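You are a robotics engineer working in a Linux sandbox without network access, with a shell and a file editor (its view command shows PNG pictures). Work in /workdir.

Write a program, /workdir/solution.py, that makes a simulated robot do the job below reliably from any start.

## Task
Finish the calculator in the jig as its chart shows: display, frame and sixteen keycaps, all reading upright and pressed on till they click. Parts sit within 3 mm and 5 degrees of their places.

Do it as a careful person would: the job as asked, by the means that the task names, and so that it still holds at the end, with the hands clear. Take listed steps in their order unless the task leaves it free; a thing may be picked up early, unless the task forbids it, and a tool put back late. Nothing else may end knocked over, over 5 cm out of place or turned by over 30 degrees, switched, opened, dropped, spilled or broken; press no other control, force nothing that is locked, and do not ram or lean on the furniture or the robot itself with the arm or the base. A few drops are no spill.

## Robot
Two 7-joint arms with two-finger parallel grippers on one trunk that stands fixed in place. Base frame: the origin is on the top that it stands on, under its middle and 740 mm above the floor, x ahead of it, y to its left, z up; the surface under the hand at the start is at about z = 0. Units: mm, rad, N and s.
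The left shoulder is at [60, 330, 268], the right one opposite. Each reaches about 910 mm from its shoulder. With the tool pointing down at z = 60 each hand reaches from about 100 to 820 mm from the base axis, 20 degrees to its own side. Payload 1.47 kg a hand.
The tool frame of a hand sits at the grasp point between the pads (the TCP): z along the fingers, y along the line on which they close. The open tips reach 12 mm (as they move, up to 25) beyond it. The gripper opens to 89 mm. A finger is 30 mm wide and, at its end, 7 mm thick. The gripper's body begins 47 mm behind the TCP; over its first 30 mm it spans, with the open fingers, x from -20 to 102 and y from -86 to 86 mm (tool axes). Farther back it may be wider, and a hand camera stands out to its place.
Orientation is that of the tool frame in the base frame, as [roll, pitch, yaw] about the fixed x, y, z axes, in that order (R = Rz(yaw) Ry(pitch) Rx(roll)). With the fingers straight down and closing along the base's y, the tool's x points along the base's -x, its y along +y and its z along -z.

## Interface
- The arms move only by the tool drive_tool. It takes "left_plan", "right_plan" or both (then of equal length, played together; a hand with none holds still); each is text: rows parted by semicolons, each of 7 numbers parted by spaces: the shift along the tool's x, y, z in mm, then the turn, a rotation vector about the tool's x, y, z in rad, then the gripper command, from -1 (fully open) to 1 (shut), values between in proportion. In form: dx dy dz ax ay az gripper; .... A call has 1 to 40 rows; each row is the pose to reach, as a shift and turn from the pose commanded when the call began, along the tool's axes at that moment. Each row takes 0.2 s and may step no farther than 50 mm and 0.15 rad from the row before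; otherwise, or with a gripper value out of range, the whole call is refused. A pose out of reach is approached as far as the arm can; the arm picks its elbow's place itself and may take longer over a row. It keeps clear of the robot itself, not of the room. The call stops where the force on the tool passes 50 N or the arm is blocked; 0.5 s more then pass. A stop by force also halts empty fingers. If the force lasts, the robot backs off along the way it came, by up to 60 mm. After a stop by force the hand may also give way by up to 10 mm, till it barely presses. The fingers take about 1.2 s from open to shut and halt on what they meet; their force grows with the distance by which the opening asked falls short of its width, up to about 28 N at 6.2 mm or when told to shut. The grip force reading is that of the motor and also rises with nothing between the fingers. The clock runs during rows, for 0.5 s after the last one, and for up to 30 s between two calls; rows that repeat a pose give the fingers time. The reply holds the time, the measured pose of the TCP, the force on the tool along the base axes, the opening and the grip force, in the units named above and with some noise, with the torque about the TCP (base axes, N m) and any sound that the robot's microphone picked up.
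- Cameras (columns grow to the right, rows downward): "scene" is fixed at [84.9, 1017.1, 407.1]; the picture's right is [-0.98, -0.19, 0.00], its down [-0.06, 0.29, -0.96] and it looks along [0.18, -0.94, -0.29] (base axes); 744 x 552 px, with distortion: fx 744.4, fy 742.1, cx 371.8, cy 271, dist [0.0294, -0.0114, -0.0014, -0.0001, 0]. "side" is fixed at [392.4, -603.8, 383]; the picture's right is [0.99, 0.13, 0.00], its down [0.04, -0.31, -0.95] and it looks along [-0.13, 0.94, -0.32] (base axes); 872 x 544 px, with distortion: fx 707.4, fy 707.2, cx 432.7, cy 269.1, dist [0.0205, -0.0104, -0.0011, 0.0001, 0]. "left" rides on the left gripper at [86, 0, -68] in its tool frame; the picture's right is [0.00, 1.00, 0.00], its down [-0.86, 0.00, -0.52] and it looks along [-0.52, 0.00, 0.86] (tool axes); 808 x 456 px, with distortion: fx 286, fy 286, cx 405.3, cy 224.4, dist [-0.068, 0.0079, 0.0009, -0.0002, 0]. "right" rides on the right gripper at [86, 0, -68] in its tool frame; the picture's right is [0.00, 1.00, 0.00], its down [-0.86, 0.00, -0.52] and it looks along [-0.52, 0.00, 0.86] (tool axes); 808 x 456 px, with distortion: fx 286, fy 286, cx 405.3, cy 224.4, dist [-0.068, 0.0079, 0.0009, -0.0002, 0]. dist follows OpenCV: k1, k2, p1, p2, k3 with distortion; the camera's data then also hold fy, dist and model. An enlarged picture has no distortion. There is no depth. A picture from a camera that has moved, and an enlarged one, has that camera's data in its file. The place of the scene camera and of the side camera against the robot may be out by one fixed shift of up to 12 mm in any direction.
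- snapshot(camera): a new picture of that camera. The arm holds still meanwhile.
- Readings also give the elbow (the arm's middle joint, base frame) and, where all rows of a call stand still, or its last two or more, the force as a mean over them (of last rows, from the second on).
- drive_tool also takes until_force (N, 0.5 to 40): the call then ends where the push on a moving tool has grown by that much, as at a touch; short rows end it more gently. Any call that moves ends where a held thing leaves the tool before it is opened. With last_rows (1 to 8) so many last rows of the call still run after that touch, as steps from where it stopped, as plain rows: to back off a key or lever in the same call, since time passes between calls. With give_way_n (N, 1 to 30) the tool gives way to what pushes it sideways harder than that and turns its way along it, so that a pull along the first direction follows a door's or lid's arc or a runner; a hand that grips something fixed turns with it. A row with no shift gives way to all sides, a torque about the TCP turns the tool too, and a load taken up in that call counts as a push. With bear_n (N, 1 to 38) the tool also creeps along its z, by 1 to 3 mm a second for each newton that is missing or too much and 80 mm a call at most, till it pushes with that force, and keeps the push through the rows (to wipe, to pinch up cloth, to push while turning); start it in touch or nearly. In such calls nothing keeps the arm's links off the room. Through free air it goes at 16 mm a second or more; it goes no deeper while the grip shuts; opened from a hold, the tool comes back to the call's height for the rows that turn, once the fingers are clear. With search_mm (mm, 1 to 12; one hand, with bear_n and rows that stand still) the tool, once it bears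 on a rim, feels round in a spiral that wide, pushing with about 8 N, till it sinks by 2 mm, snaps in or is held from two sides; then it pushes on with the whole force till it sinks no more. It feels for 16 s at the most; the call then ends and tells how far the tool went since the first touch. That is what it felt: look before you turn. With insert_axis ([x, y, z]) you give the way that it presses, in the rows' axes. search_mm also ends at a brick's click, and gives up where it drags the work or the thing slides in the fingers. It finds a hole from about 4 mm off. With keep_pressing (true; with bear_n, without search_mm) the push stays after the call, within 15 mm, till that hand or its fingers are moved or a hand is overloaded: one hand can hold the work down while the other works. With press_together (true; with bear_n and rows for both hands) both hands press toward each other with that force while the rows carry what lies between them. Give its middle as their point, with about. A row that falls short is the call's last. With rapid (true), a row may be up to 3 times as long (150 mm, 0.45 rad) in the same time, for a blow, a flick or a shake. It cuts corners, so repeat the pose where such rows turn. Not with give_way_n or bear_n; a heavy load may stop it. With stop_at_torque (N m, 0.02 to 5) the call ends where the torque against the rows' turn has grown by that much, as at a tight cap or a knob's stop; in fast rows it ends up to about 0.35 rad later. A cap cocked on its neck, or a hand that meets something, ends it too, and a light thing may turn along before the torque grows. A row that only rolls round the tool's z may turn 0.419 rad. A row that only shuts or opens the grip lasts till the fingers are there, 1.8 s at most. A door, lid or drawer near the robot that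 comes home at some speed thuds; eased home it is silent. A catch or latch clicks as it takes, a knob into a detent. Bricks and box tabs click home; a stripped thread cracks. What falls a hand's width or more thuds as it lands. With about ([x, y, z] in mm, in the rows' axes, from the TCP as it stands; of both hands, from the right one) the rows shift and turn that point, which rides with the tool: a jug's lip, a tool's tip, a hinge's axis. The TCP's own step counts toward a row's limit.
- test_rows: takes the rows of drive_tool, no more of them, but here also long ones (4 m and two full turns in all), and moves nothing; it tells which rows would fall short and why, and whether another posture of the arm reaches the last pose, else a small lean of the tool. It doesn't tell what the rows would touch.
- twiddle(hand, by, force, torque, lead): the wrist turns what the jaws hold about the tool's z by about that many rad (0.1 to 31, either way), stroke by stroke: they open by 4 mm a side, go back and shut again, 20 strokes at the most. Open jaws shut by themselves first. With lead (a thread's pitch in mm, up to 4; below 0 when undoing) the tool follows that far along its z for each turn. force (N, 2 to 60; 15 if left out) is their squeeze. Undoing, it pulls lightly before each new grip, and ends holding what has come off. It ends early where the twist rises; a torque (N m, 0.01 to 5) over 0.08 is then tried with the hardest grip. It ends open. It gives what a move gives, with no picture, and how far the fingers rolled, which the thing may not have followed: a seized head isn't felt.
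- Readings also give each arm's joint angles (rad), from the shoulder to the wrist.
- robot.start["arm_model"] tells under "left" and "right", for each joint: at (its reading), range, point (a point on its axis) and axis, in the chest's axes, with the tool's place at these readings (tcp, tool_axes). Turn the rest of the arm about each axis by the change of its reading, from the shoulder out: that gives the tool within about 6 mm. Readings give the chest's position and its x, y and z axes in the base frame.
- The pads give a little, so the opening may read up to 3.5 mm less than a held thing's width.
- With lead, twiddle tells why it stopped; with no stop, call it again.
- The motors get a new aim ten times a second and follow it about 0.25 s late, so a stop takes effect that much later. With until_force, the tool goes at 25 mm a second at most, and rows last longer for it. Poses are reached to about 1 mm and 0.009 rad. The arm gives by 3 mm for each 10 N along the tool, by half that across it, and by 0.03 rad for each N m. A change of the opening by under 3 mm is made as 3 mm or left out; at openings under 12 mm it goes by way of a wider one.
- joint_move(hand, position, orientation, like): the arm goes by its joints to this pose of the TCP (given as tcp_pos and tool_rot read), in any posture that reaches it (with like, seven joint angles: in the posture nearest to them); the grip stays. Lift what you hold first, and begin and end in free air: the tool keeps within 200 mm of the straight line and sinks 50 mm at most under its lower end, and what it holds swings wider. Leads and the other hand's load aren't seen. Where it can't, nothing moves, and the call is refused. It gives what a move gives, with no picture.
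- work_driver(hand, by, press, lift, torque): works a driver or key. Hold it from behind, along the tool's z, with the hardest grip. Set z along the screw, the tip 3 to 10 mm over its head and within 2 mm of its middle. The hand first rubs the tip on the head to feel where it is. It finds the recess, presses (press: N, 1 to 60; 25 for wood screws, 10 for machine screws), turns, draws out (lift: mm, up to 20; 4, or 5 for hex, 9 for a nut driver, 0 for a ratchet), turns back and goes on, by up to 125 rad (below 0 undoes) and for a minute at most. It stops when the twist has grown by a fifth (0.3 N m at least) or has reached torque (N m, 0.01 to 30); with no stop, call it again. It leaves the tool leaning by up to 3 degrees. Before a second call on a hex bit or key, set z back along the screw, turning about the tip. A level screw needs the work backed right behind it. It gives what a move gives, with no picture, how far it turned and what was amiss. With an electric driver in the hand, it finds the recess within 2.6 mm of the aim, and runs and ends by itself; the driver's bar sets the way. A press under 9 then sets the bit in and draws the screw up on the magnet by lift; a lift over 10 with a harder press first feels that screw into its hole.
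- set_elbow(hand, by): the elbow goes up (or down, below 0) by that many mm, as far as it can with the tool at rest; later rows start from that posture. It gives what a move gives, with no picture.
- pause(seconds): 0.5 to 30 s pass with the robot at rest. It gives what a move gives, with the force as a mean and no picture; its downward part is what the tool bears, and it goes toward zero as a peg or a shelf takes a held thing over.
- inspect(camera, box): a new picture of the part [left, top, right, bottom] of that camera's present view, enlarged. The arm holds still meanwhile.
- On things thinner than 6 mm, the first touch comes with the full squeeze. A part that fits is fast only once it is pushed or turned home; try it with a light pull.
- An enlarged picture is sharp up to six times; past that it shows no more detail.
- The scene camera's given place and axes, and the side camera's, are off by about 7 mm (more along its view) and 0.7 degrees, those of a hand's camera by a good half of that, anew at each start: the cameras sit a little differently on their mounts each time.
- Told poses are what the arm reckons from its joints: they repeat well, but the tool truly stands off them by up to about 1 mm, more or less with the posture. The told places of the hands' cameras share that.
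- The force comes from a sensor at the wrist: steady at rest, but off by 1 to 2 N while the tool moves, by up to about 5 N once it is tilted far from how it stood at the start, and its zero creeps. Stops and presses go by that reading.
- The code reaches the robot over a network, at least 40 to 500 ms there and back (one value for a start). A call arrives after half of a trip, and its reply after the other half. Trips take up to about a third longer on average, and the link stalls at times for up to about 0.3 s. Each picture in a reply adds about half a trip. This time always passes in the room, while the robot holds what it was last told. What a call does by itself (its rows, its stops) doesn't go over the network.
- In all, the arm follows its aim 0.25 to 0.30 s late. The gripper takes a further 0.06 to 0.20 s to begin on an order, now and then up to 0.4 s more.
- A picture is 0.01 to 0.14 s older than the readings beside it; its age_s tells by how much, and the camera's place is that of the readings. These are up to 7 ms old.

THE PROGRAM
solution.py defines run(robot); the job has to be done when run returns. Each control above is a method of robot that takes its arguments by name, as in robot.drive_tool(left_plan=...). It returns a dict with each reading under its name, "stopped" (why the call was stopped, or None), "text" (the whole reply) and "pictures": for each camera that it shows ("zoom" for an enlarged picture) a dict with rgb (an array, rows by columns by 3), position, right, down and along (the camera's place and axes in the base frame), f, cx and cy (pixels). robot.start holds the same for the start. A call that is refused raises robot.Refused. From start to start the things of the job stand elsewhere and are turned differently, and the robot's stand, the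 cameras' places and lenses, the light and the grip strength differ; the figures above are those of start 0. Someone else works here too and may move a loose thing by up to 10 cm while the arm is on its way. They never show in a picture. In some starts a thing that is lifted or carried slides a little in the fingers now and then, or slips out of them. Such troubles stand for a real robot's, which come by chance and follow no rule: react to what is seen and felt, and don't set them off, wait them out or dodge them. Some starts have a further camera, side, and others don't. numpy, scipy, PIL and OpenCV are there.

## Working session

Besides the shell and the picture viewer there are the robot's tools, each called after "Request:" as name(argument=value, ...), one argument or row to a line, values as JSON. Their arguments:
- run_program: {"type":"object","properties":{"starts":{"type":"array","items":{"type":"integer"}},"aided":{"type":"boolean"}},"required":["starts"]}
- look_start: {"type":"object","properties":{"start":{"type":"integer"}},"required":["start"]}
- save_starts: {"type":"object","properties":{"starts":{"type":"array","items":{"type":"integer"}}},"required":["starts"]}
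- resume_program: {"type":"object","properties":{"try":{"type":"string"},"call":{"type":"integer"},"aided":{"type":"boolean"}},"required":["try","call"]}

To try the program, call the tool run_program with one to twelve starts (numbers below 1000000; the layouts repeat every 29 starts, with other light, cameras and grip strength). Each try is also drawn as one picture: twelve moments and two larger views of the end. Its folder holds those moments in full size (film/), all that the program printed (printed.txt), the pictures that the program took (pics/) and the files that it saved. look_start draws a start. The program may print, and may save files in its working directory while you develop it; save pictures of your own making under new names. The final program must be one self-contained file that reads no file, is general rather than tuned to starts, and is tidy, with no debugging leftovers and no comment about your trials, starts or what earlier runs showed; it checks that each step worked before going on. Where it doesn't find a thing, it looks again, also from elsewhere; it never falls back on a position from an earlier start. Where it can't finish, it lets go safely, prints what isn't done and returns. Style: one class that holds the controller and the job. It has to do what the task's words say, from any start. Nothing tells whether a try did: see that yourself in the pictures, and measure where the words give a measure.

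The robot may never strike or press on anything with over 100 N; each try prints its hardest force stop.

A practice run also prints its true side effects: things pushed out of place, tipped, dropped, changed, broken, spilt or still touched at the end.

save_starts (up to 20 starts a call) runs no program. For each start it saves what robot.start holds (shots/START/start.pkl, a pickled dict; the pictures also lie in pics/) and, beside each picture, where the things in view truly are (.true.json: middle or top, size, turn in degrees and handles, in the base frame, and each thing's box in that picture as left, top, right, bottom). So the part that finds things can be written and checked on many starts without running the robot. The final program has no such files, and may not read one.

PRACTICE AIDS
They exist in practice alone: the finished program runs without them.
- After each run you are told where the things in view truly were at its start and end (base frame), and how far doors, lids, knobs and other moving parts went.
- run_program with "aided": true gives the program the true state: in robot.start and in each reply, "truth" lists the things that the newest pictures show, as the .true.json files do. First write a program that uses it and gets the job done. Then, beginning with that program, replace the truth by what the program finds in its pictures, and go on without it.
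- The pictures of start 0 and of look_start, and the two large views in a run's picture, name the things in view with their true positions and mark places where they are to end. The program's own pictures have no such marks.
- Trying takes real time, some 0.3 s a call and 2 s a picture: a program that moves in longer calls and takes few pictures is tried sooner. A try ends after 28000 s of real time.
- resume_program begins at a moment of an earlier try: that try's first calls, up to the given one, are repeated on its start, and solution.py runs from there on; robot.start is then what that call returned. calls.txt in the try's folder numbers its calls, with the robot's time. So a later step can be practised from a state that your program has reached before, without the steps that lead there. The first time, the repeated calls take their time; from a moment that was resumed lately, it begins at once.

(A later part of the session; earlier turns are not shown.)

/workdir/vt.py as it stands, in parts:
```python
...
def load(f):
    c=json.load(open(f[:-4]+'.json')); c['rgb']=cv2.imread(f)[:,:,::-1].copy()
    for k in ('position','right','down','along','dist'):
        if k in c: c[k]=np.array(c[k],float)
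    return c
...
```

View /workdir/pics/m1.png

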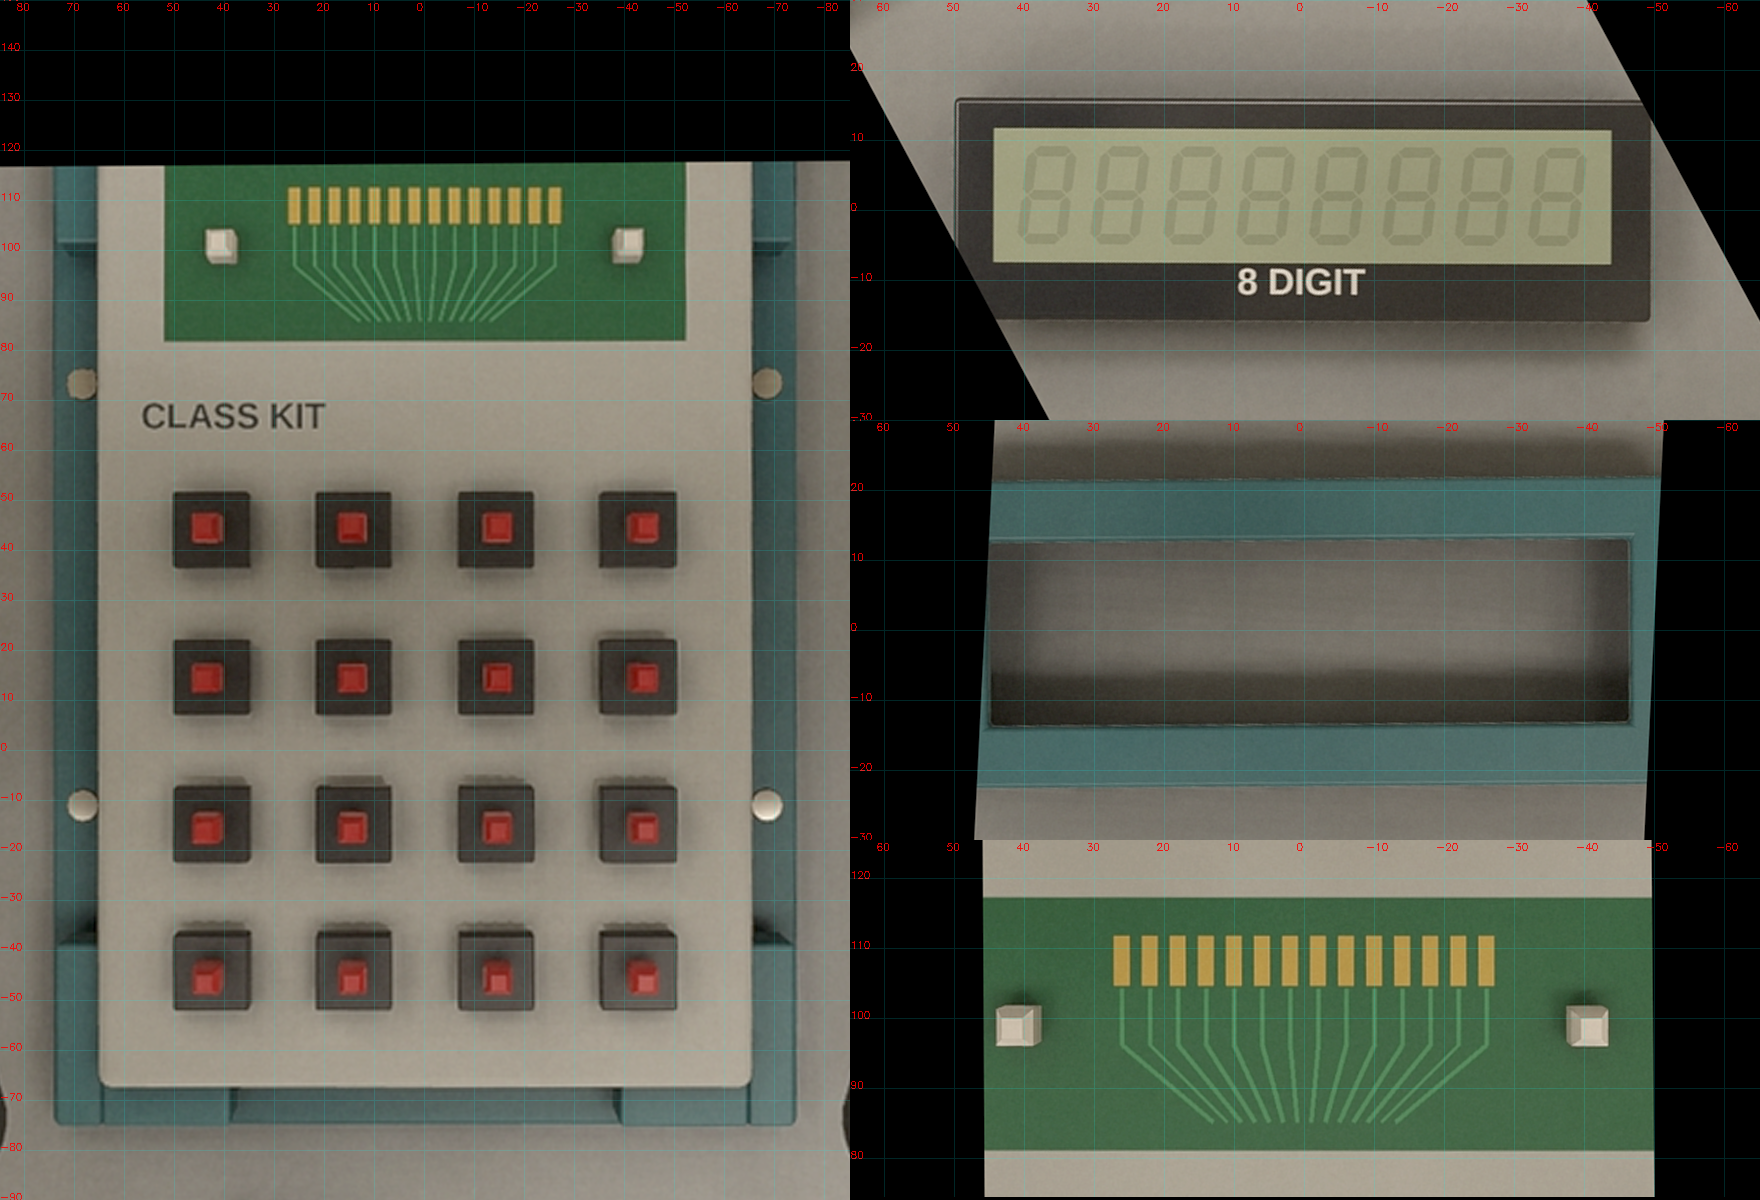

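```bash
cd /workdir && ls && cat base.py cal.py vt.py pl.sh sheet.py
```

```text
ba1.npy
ba1.py
base.py
cal.py
meas.py
mont.py
ov.py
ov2.py
pics
pl.sh
probe1.py
probe2.py
probe3.py
probe4.py
probe5.py
probe6.py
prof.py
runs
sheet.py
shots
solution.py
start0
vt.py
import numpy as np, time, pickle
from scipy.spatial.transform import Rotation as Rot
def rpy(r): return Rot.from_euler('xyz',r).as_matrix()
def down(yaw,pitch=0.0):
    return Rot.from_euler('z',yaw).as_matrix()@np.diag([-1.,1,-1])@Rot.from_euler('y',pitch).as_matrix()
def rodr(a,t):
    K=np.array([[0,-a[2],a[1]],[a[2],0,-a[0]],[-a[1],a[0],0]]); return np.eye(3)+np.sin(t)*K+(1-np.cos(t))*K@K
def fk(m,q,chest=np.array([0,0,268.])):
    R=np.eye(3);p=np.zeros(3);P=[];A=[]
    for a,c,d in zip(np.array(m['axis']),np.array(m['point']),np.array(q)-m['at']):
        a=a/np.linalg.norm(a)
        P.append(R@c+p+chest);A.append(R@a)
        Q=rodr(a,d); p=p+R@(c-Q@c); R=R@Q
    return R@m['tcp']+p+chest,R@np.array(m['tool_axes']).T,np.array(P),np.array(A)
def ik(m,p,R,q0,it=80):
    q=np.array(q0,float); lo,hi=np.array(m['range']).T
    for i in range(it):
        t,T,P,A=fk(m,q)
        e=np.r_[(p-t)/300,Rot.from_matrix(R@T.T).as_rotvec()]
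        J=np.vstack([np.cross(A,t-P).T/300,A.T])
        Ji=J.T@np.linalg.inv(J@J.T+1e-4*np.eye(6))
        d=Ji@e
        if i<it-15: d+=(np.eye(7)-Ji@J)@(np.array([0,0,-q[2],0,0,0,0])*0.3)
        q=np.clip(q+d*min(1,0.4/(abs(d).max()+1e-9)),lo+.03,hi-.03)
    return q,np.linalg.norm(e)
class B:
    def __init__(s,robot):
        s.r=robot; s.o=robot.start; s.g={'left':-1,'right':-1}; s.n=0; s.m=robot.start.get('arm_model')
        s.cmd={h:s.pose(h) for h in ('left','right')}
    def pose(s,h): return np.array(s.o[h+'_tcp_pos'],float),rpy(s.o[h+'_tool_rot'])
    def q(s,h): return np.array(s.o[h+'_joint angles'])
    def rows(s,h,p,R,g,step=45,hold=0):
        p0,R0=s.cmd[h]
        d=R0.T@(np.array(p,float)-p0); a=Rot.from_matrix(R0.T@R).as_rotvec()
        n=int(max(1,np.ceil(np.linalg.norm(d)/step),np.ceil(np.linalg.norm(a)/0.14)))
        fr=[(i+1)/n for i in range(n)]+[1]*hold
        return ';'.join(' '.join('%.4f'%v for v in [*(d*f),*(a*f),g]) for f in fr)
    def rep(s,h,what,t):
        extra=[l for l in s.o['text'].split('\n') if not l.startswith(('left_','right_','chest','time_s','left joints','right joints'))]
        print(what,h,'->',s.o[h+'_tcp_pos'],s.o[h+'_tool_rot'],'F',s.o[h+'_ft_force'],'w',s.o[h+'_width'],s.o[h+'_grip_force'],'q',s.o[h+'_joint angles'],'t',s.o['time_s'],'real %.1f'%(time.time()-t),extra)
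    def go(s,h,p,R=None,g=None,step=45,hold=0,**kw):
        if R is None: R=s.cmd[h][1]
        if g is not None: s.g[h]=g
        t=time.time()
        s.o=s.r.drive_tool(**{h+'_plan':s.rows(h,p,R,s.g[h],step,hold)},**kw)
        s.cmd[h]=(np.array(p,float),R)
        if s.o['stopped'] or kw or 'measured' in s.o['text'] or np.linalg.norm(s.pose(h)[0]-p)>15: s.cmd[h]=s.pose(h)
        s.rep(h,'go %s %s'%(np.round(p,1),kw or ''),t)
        return s.o
    def jm(s,h,p,R,like=None):
        t=time.time()
        kw={} if like is None else dict(like=[float(v) for v in like])
        try:
            s.o=s.r.joint_move(hand=h,position=[float(v) for v in p],orientation=Rot.from_matrix(R).as_euler('xyz').tolist(),**kw)
        except s.r.Refused as e:
            print('jm refused',p,e); return False
        s.cmd[h]=(np.array(p,float),R); s.rep(h,'jm %s'%np.round(p,1),t); return True
    def nat(s,h,p,R):
        sh=np.array([60,330 if h=='left' else -330]); a=np.arctan2(*(np.array(p[:2])-sh)[::-1]); sg=-1 if h=='left' else 1
        yaw=np.arctan2(R[1,0],R[0,0])
        q7=(a-yaw+np.pi)%(2*np.pi)-np.pi
        return ik(s.m[h],np.array(p,float),R,[sg*a,0.2,0,1.2,0,1.0,sg*q7])
    def jn(s,h,p,R):
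        q,e=s.nat(h,p,R)
        if e>0.01: print('no ik',p,e,q.round(2))
        return s.jm(h,p,R,q)
    def test(s,h,p,R,g=None):
        t=time.time()
        o=s.r.test_rows(**{h+'_plan':s.rows(h,p,R,s.g[h] if g is None else g)})
        print('test',h,np.round(p),'%.1fs'%(time.time()-t),o['text'].replace('\n',' | '))
        return o
    def save(s,name,o=None):
        pickle.dump(o or s.o,open(name+'.pkl','wb'))
import cv2
from scipy.optimize import least_squares
def axes(c): return np.stack([c['right'],c['down'],c['along']],1)
def proj(c,P,corr=None):
    R=axes(c); p=c['position']
    if corr is not None:
        p=p+R@corr[:3]; R=R@Rot.from_rotvec(corr[3:6]).as_matrix()
    q=(np.asarray(P,float)-p)@R; x=q[...,0]/q[...,2]; y=q[...,1]/q[...,2]
    return np.stack([c['cx']+c['f']*x,c['cy']+c['f']*y],-1)
def back(c,uv,z):
    d=np.c_[(uv-[c['cx'],c['cy']])/c['f'],np.ones(len(uv))]@axes(c).T
    return c['position']+d*((z-c['position'][2])/d[:,2:])
def reds(c):
    im=c['rgb'].astype(np.float32); r,g,b=im[...,0],im[...,1],im[...,2]
    m=((r-np.maximum(g,b))/(r+20)>0.35)&(g<1.6*b+10)
    n,l,st,ce=cv2.connectedComponentsWithStats(m.astype(np.uint8))
    return np.array([ce[i] for i in range(1,n) if 25<st[i,4]<900])
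G=np.array([[1.5-i,1.5-j] for i in range(4) for j in range(4)])*[29,28]
def model(x):
    a=x[2];R=np.array([[np.cos(a),-np.sin(a)],[np.sin(a),np.cos(a)]])
    return np.c_[G@R.T+x[:2],np.full(16,x[3])]
def calib(cs,x0):
    x0=np.r_[x0,np.zeros(6)]; M=model(x0); pairs=[]
    for c in cs:
        uv=reds(c); P=back(c,uv,x0[3]); d=np.linalg.norm(P[:,None,:2]-M[None,:,:2],axis=2); k=d.min(1)<12
        pairs.append((uv[k],d.argmin(1)[k]))
    def res(x):
        M=model(x); return np.concatenate([(proj(c,M[i],x[4:])-uv).ravel() for c,(uv,i) in zip(cs,pairs)])
    r=least_squares(res,x0,loss='soft_l1',f_scale=0.5); print('calib',r.x.round(4).tolist(),np.std(r.fun),[len(p[0]) for p in pairs])
    return r.x
CAM=np.array([86.,0,-68]); AL=np.array([-0.518,0,0.8554])
def viewpose(tgt,dist,yaw,pitch):
    R=down(yaw,pitch); c=np.array(tgt,float)-dist*(R@AL)
    return c-R@CAM,R
def zoom_at(robot,cam,c,P,half):
    uv=proj(c,np.array(P,float)); u,v=uv
    return robot.inspect(camera=cam,box=[int(u-half),int(v-half*0.6),int(u+half),int(v+half*0.6)])
import numpy as np, cv2, json, glob
from scipy.spatial.transform import Rotation as Rot
def load(f):
    c=json.load(open(f[:-4]+'.json')); c['rgb']=cv2.imread(f)[:,:,::-1].copy()
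    for k in ('position','right','down','along','dist'):
        if k in c: c[k]=np.array(c[k],float)
    return c
def axes(c): return np.stack([c['right'],c['down'],c['along']],1)
def proj(c,P,corr=None):
    R=axes(c); p=c['position']
    if corr is not None:
        p=p+R@corr[:3]; R=R@Rot.from_rotvec(corr[3:6]).as_matrix()
    q=(np.asarray(P,float)-p)@R; x=q[...,0]/q[...,2]; y=q[...,1]/q[...,2]
    if 'dist' in c:
        k1,k2,p1,p2,k3=c['dist']; r=x*x+y*y; k=1+r*(k1+r*(k2+r*k3))
        x,y=x*k+2*p1*x*y+p2*(r+2*x*x),y*k+p1*(r+2*y*y)+2*p2*x*y
    s=1+(corr[6] if corr is not None and len(corr)>6 else 0)
    return np.stack([c['cx']+c['f']*s*x,c['cy']+c.get('fy',c['f'])*s*y],-1)
def back(c,uv,z,corr=None):
    uv=np.asarray(uv,float).reshape(-1,2)
    R=axes(c); p=c['position']
    if corr is not None:
        p=p+R@corr[:3]; R=R@Rot.from_rotvec(corr[3:6]).as_matrix()
    K=np.array([[c['f'],0,c['cx']],[0,c.get('fy',c['f']),c['cy']],[0,0,1]])
    n=cv2.undistortPoints(uv[:,None],K,c.get('dist',np.zeros(5)))[:,0]
    d=np.c_[n,np.ones(len(n))]@R.T
    return p+d*((z-p[2])/d[:,2:])
def ortho(c,cx,cy,yaw,w,h,z,s,corr=None):
    # picture with local +x up, +y left
    v,u=np.mgrid[0:int(h*s),0:int(w*s)]
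    a=h/2-(v+.5)/s; b=w/2-(u+.5)/s
    P=np.stack([cx+a*np.cos(yaw)-b*np.sin(yaw),cy+a*np.sin(yaw)+b*np.cos(yaw),z+0*a],-1)
    m=proj(c,P,corr).astype(np.float32)
    return cv2.remap(c['rgb'],m[...,0],m[...,1],cv2.INTER_CUBIC)
#!/bin/bash
d=$(ls -d runs/*_start* | tail -1); echo $d; sed 's/ q \[[^]]*\]//' $d/printed.txt | grep -v -E '^(right_|chest|left_elbow|left_joint|left joints)' | cut -c1-${1:-400}
import cv2,numpy as np,glob,sys
# sheet.py out cols width files...
out,cols,w=sys.argv[1],int(sys.argv[2]),int(sys.argv[3]); fs=sys.argv[4:]
ims=[]
for f in fs:
    i=cv2.imread(f); i=cv2.resize(i,(w,int(w*i.shape[0]/i.shape[1])),interpolation=cv2.INTER_AREA)
    cv2.putText(i,f.split('/')[-1][:-4],(5,16),0,0.55,(0,255,255),2); ims.append(i)
while len(ims)%cols: ims.append(ims[0]*0)
rows=[]
for k in range(0,len(ims),cols):
    h=max(i.shape[0] for i in ims[k:k+cols])
    rows.append(np.hstack([np.pad(i,((0,h-i.shape[0]),(0,0),(0,0))) for i in ims[k:k+cols]]))
cv2.imwrite(out,np.vstack(rows))
```

```bash
cd /workdir && cat probe6.py; ls runs; ls shots/0 shots/0/pics; cat shots/0/pics/*left*.true.json | head -c 2500
```

```text
def run(robot):
    b=B(robot); h='left'; pi=np.pi; b.g[h]=1; print(robot.start['left_width'])
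    x=np.array([308.6365, 169.4572, 0.0001, 27.7723]); M=model(x); p=M[9]*[1,1,0]; z=np.array([0,0,1.])
    b.cmd[h]=(np.array([350,170,100.]),down(pi))
    b.go(h,p+z*75,down(pi/2)); b.go(h,p+z*66,hold=2)
    robot.inspect(camera=h,box=[305,170,505,320])
    o=b.go(h,p+z*66,hold=3,bear_n=10,search_mm=3); print(o['text'])
    robot.inspect(camera=h,box=[305,170,505,320])
    p=b.pose(h)[0]
    for zz in np.arange(0,10,1.0):
        b.go(h,p-z*zz,hold=2)
        if b.o['left_ft_force'][2]>25: break
    print(b.o['text'])
    for zz in (0,1,2,3): b.go(h,p+z*zz,hold=2)
    b.go(h,p,hold=2)
    b.go(h,p,g=0.45,hold=4)
    b.go(h,p+z*20); b.go(h,p+z*20,g=1,hold=4)
    robot.inspect(camera=h,box=[305,170,505,320])
    b.go(h,p*[1,1,0]+z*66);
    b.go(h,p*[1,1,0]+z*50,step=1,until_force=20)
    b.go(h,p+z*30)
002_start1
004_start0
005_start0
006_start0
007_start0
008_start0
009_start0
010_start0
shots/0:
pics
start.pkl

shots/0/pics:
000_left.json
000_left.png
000_left.true.json
000_right.json
000_right.png
000_right.true.json
000_scene.json
000_scene.png
000_scene.true.json
000_side.json
000_side.png
000_side.true.json
{"time_s": 0.0, "things": [{"name": "display module", "centre": [477.0, 355.0, 6.0], "size": [100.0, 32.0, 11.0], "yaw": 62.0, "tilt": 0, "foot_top_z": [0.0, 11.0], "box": [285, 167, 353, 213]}, {"name": "display frame", "centre": [477.0, -14.0, 7.0], "size": [112.0, 44.0, 14.0], "yaw": -87.0, "tilt": 0, "foot_top_z": [0.0, 14.0], "box": [66, 175, 143, 208]}, {"name": "seven keycap", "centre": [138.0, 227.0, 7.0], "size": [19.0, 19.0, 13.0], "yaw": 8.0, "tilt": 0, "foot_top_z": [0.0, 13.0]}, {"name": "eight keycap", "centre": [138.0, 79.0, 7.0], "size": [19.0, 19.0, 13.0], "yaw": 131.0, "tilt": 0, "foot_top_z": [0.0, 13.0]}, {"name": "nine keycap", "centre": [205.0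, 371.0, 7.0], "size": [19.0, 19.0, 13.0], "yaw": -93.0, "tilt": 0, "foot_top_z": [0.0, 13.0], "box": [292, -29, 313, -13]}, {"name": "divide keycap", "centre": [189.0, 203.0, 7.0], "size": [19.0, 19.0, 13.0], "yaw": -43.0, "tilt": 0, "foot_top_z": [0.0, 13.0]}, {"name": "four keycap", "centre": [136.0, 267.0, 7.0], "size": [19.0, 19.0, 13.0], "yaw": -174.0, "tilt": 0, "foot_top_z": [0.0, 13.0]}, {"name": "five keycap", "centre": [403.0, 302.0, 7.0], "size": [19.0, 19.0, 13.0], "yaw": -178.0, "tilt": 0, "foot_top_z": [0.0, 13.0], "box": [267, 137, 285, 153]}, {"name": "six keycap", "centre": [290.0, 355.0, 7.0], "size": [19.0, 19.0, 13.0], "yaw": 154.0, "tilt": 0, "foot_top_z": [0.0, 13.0], "box": [288, 45, 310, 68]}, {"name": "times keycap", "centre": [505.0, 181.0, 7.0], "size": [19.0, 19.0, 13.0], "yaw": 163.0, "tilt": 0, "foot_top_z": [0.0, 13.0], "box": [210, 199, 226, 214]}, {"name": "one keycap", "centre": [243.0, 16.0, 7.0], "size": [19.0, 19.0, 13.0], "yaw": -77.0, "tilt": 0, "foot_top_z": [0.0, 13.0], "box": [24, 16, 58, 41]}, {"name": "two keycap", "centre": [313.0, 285.0, 7.0], "size": [19.0, 19.0, 13.0], "yaw": -30.0, "tilt": 0, "foot_top_z": [0.0, 13.0], "box": [239, 67, 261, 88]}, {"name": "three keycap", "centre": [187.0, 287.0, 7.0], "size": [19.0, 19.0, 13.0], "yaw": -32.0, "tilt": 0, "foot_top_z": [0.0, 13.0]}, {"name": "minus keycap", "centre": [337.0, 39.0, 7.0], "size": [19.0, 19.0, 13.0], "yaw": 155.0, "tilt": 0, "foot_top_z": [0.0, 13.0], "box": [79, 93, 103, 113]}, {"name": "clear keycap", "centre": [301.0, -43.0, 7.0], "size": [19.0, 19.0, 13.0], "yaw": 42.0, "tilt": 0, "foot_top_z": [0.0, 13.0], "box": [14, 68, 42, 91]}, {"name": "zero keycap", "centre": [334.0, 325.0, 7.0], "size": [19.0, 19.0, 13.0], "yaw": -80.0, "tilt": 0, "foot_top_z": [0.0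, 13.0], "box": [271, 85,
```

View /workdir/start0/pics/000_scene.png

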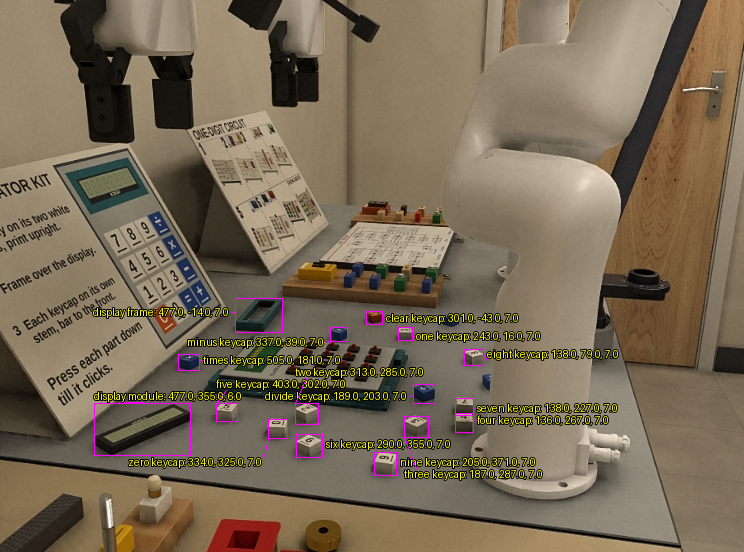

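View /workdir/start0/pics/000_left.png

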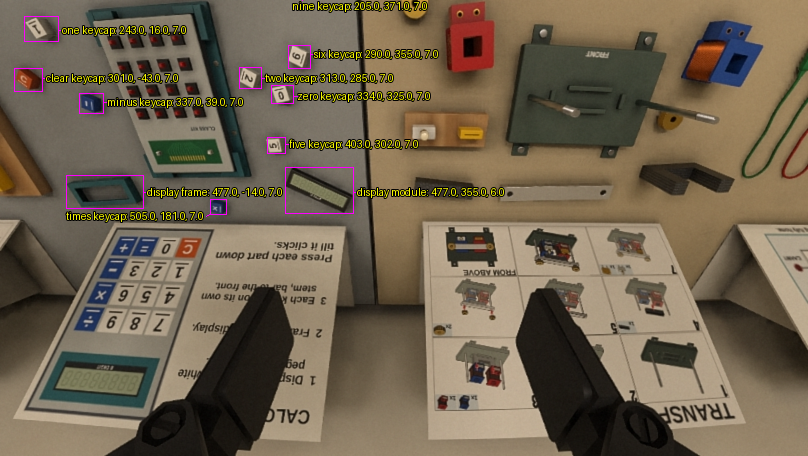

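```bash
cd /workdir && python3 sheet.py /tmp/s1.png 2 808 runs/007_start0/pics/0{21,24,27,59,64,69}*.png; ls runs/007_start0/pics | head -50
```

```text
000_left.json
000_left.png
000_right.json
000_right.png
000_scene.json
000_scene.png
000_side.json
000_side.png
004_zoom.json
004_zoom.png
006_zoom.json
006_zoom.png
009_zoom.json
009_zoom.png
011_zoom.json
011_zoom.png
014_zoom.json
014_zoom.png
016_zoom.json
016_zoom.png
019_zoom.json
019_zoom.png
021_zoom.json
021_zoom.png
024_zoom.json
024_zoom.png
027_zoom.json
027_zoom.png
059_zoom.json
059_zoom.png
064_zoom.json
064_zoom.png
065_left.json
065_left.png
069_zoom.json
069_zoom.png
```

View /tmp/s1.png

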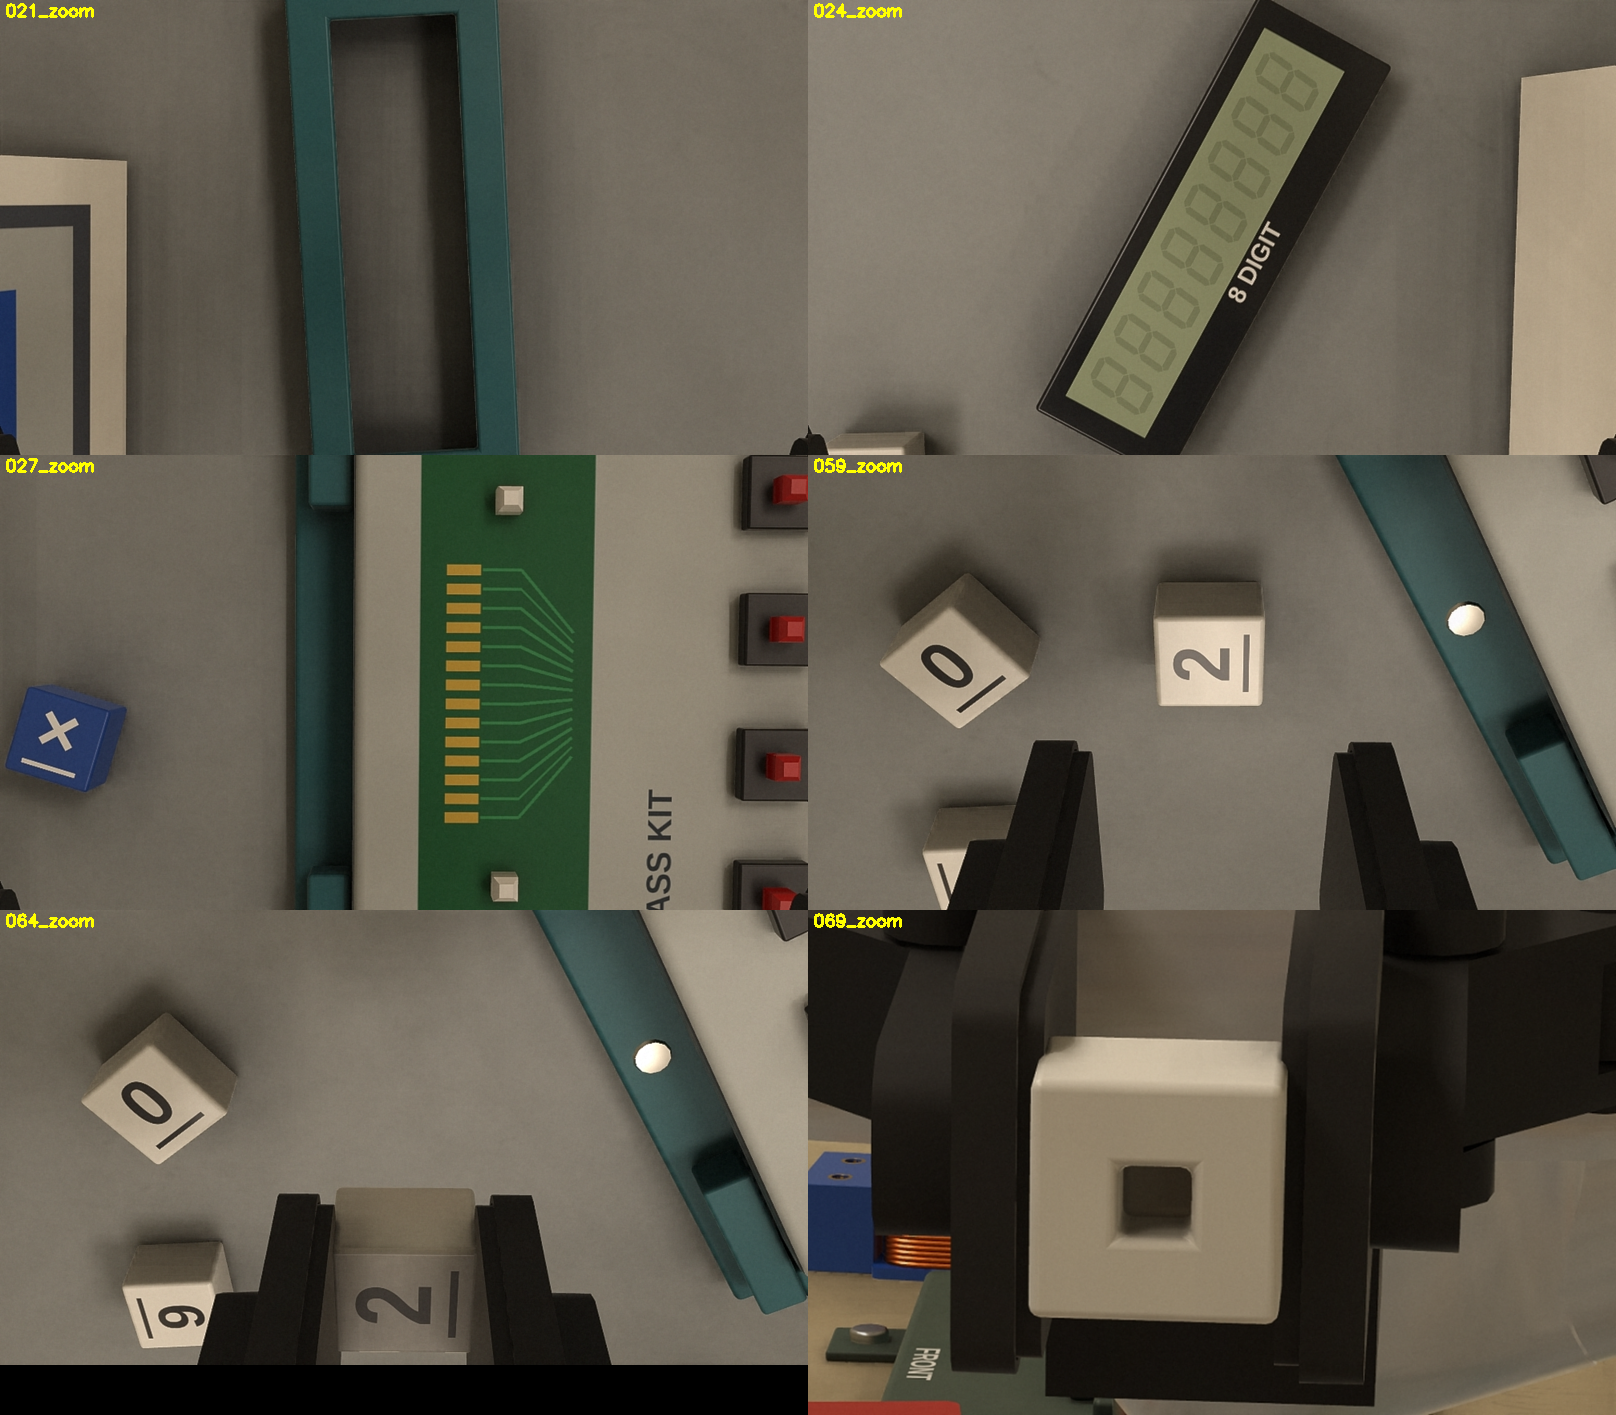

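```bash
cd /workdir && for d in runs/008* runs/009* runs/010*; do echo == $d; ls $d; tail -5 $d/calls.txt | cut -c1-200; done; sed 's/ q \[[^]]*\]//' runs/009_start0/printed.txt | head -20 | cut -c1-260
python3 - <<'E'
import pickle,numpy as np,json,glob
for s in range(29):
    d=pickle.load(open(f'shots/{s}/start.pkl','rb'))
    T={}
    for f in glob.glob(f'shots/{s}/pics/*.true.json'):
        for t in json.load(open(f))['things']: T[t['name']]=t
    P=np.array([t['centre'] for t in T.values()])
    print(s,np.round(d['left_tcp_pos']),np.round(d['right_tcp_pos']),np.round(d['left_tool_rot'],2),list(d['pictures']),len(T),P.min(0),P.max(0),T['display module']['foot_top_z'])
E
```

```text
== runs/008_start0
calls.txt
film
film.png
pics
printed.txt
solution.py
89 148.1 s drive_tool
90 149.3 s drive_tool
91 150.5 s drive_tool
92 151.7 s drive_tool
93 151.8 s inspect
== runs/009_start0
calls.txt
film
film.png
pics
printed.txt
solution.py
118 182.0 s drive_tool
119 183.3 s drive_tool
120 184.4 s drive_tool
121 185.7 s drive_tool
122 186.4 s drive_tool
== runs/010_start0
calls.txt
film
film.png
pics
printed.txt
solution.py
79 136.7 s drive_tool
80 136.7 s inspect
81 137.5 s drive_tool
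82 140.2 s drive_tool
83 141.0 s drive_tool
time_s: 143.1
left_tcp_pos: [322.8, 183.8, 62.7]
left_tool_rot: [3.133, 0.002, 0.003]
left_ft_force: [0.1, 0.2, -0.1]
left_mean force: [0.03, 0.14, -0.07]
left_wrist_torque: [-0.03, 0.01, 0.0]
left_width: 0.0
left_grip_force: 23.2
left_joint angles: [1.621, -0.578, -1.255, 2.784, -0.845, 0.752, 1.114]
left_elbow: [117.1, 473.9, 522.1]
right_tcp_pos: [-50.3, -700.2, 300.1]
right_tool_rot: [-3.14, 0.0, -1.567]
right_ft_force: [-0.1, 0.0, 0.4]
right_mean force: [-0.1, -0.01, 0.35]
right_wrist_torque: [0.01, 0.0, 0.0]
right_width: 88.9
right_grip_force: 0.2
right_joint angles: [-1.782, -0.314, -0.068, 2.152, -0.019, 1.304, -0.274]
right_elbow: [64.9, -288.9, 563.0]
left joints allow a turn about the tool's z of: [4.363, -2.269]
0 [376. 490. 354.] [386.  68. 349.] [ 3.14  0.   -3.14] ['scene', 'right', 'left', 'side'] 16 [136. -43.   6.] [505. 371.   7.] [0.0, 11.0]
1 [ 68. 730. 278.] [462.  32. 264.] [-3.14  0.   -3.14] ['scene', 'right', 'left', 'side'] 16 [ 89. 231.   6.] [482. 696.   7.] [0.0, 11.0]
2 [ 68. 730. 276.] [462.   8. 330.] [-3.14  0.    3.14] ['scene', 'right', 'left', 'side'] 16 [112. 212.   6.] [486. 731.   7.] [0.0, 11.0]
3 [ 68. 731. 278.] [385.  74. 304.] [-3.14  0.    3.14] ['scene', 'right', 'left', 'side'] 16 [ 36. 210.   6.] [492. 663.   7.] [0.0, 11.0]
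4 [344. 505. 350.] [462.  16. 316.] [-3.14  0.   -3.14] ['scene', 'right', 'left', 'side'] 16 [  54. -110.    6.] [438. 315.   7.] [0.0, 11.0]
5 [ 68. 730. 316.] [462.  28. 250.] [ 3.14 -0.    3.14] ['scene', 'right', 'left', 'side'] 16 [123. 156.   6.] [491. 594.   7.] [0.0, 11.0]
6 [330. 420. 354.] [386.  65. 343.] [-3.14  0.   -3.14] ['scene', 'right', 'left', 'side'] 16 [114.  29.   6.] [480. 528.   7.] [0.0, 11.0]
7 [335. 416. 346.] [463.   6. 245.] [3.14 0.   3.14] ['scene', 'right', 'left', 'side'] 16 [  77. -102.    6.] [430. 376.   7.] [0.0, 11.0]
8 [500. 439. 293.] [389. -42. 290.] [ 3.14  0.   -3.14] ['scene', 'right', 'left', 'side'] 16 [  80. -123.    6.] [419. 378.   7.] [0.0, 11.0]
9 [ 69. 730. 291.] [517.  16. 273.] [3.14 0.   3.14] ['scene', 'right', 'left', 'side'] 16 [138. 282.   6.] [500. 700.   7.] [0.0, 11.0]
10 [427. 478. 275.] [461.  41. 263.] [3.14 0.   3.14] ['scene', 'right', 'left', 'side'] 16 [ 65. -80.   6.] [547. 381.   7.] [0.0, 11.0]
11 [374. 520. 310.] [390.  42. 289.] [-3.14  0.   -3.14] ['scene', 'right', 'left', 'side'] 16 [100. -49.   6.] [492. 388.   7.] [0.0, 11.0]
12 [343. 409. 354.] [387.  56. 314.] [-3.14  0.    3.14] ['scene', 'right', 'left', 'side'] 16 [ 57. -78.   6.] [443. 323.   7.] [0.0, 11.0]
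13 [374. 483. 334.] [389.  50. 306.] [ 3.14 -0.    3.14] ['scene', 'right', 'left', 'side'] 16 [ 112. -107.    6.] [553. 369.   7.] [0.0, 11.0]
14 [389. 465. 349.] [390.  40. 347.] [ 3.14  0.   -3.14] ['scene', 'right', 'left', 'side'] 16 [ 87. -86.   6.] [475. 374.   7.] [0.0, 11.0]
15 [383. 527. 318.] [385.  70. 326.] [ 3.14  0.   -3.14] ['scene', 'right', 'left', 'side'] 16 [109.  40.   6.] [489. 462.   7.] [0.0, 11.0]
16 [403. 498. 319.] [462.  26. 244.] [ 3.14  0.   -3.14] ['scene', 'right', 'left', 'side'] 16 [67.  6.  6.] [446. 473.   7.] [0.0, 11.0]
17 [412. 491. 258.] [460.  49. 276.] [-3.14  0.    3.14] ['scene', 'right', 'left', 'side'] 16 [ 90. -58.   6.] [494. 398.   7.] [0.0, 11.0]
18 [347. 403. 330.] [462.  37. 248.] [ 3.14  0.   -3.14] ['scene', 'right', 'left', 'side'] 16 [108.  32.   6.] [576. 443.   7.] [0.0, 11.0]
19 [370. 445. 308.] [462.  12. 247.] [ 3.14 -0.    3.14] ['scene', 'right', 'left', 'side'] 16 [ 66. -66.   6.] [485. 397.   7.] [0.0, 11.0]
20 [426. 479. 247.] [457.  74. 265.] [-3.14  0.   -3.14] ['scene', 'right', 'left', 'side'] 16 [  66. -109.    6.] [433. 335.   7.] [0.0, 11.0]
21 [ 68. 730. 302.] [461.  40. 274.] [-3.14  0.    3.14] ['scene', 'right', 'left', 'side'] 16 [114.  67.   6.] [474. 531.   7.] [0.0, 11.0]
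22 [343. 311. 353.] [389. -48. 325.] [-3.14  0.   -3.14] ['scene', 'right', 'left', 'side'] 16 [ 113. -114.    6.] [547. 344.   7.] [0.0, 11.0]
23 [420. 484. 245.] [515.   7. 306.] [-3.14  0.    3.14] ['scene', 'right', 'left', 'side'] 16 [ 97. -63.   6.] [492. 389.   7.] [0.0, 11.0]
24 [ 68. 731. 354.] [390.  41. 282.] [ 3.14  0.   -3.14] ['scene', 'right', 'left', 'side'] 16 [104. 184.   6.] [473. 619.   7.] [0.0, 11.0]
25 [ 68. 730. 279.] [456.  80. 291.] [3.14 0.   3.14] ['scene', 'right', 'left', 'side'] 16 [ 91. 101.   6.] [548. 599.   7.] [0.0, 11.0]
26 [327. 422. 354.] [387.  63. 349.] [-3.14  0.   -3.14] ['scene', 'right', 'left', 'side'] 16 [ 81. -35.   6.] [483. 361.   7.] [0.0, 11.0]
27 [343. 310. 350.] [460.  49. 258.] [3.14 0.   3.14] ['scene', 'right', 'left', 'side'] 16 [  31. -141.    6.] [437. 341.   7.] [0.0, 11.0]
28 [ 68. 730. 316.] [463.   3. 354.] [ 3.14  0.   -3.14] ['scene', 'right', 'left', 'side'] 16 [109. 212.   6.] [508. 685.   7.] [0.0, 11.0]
```

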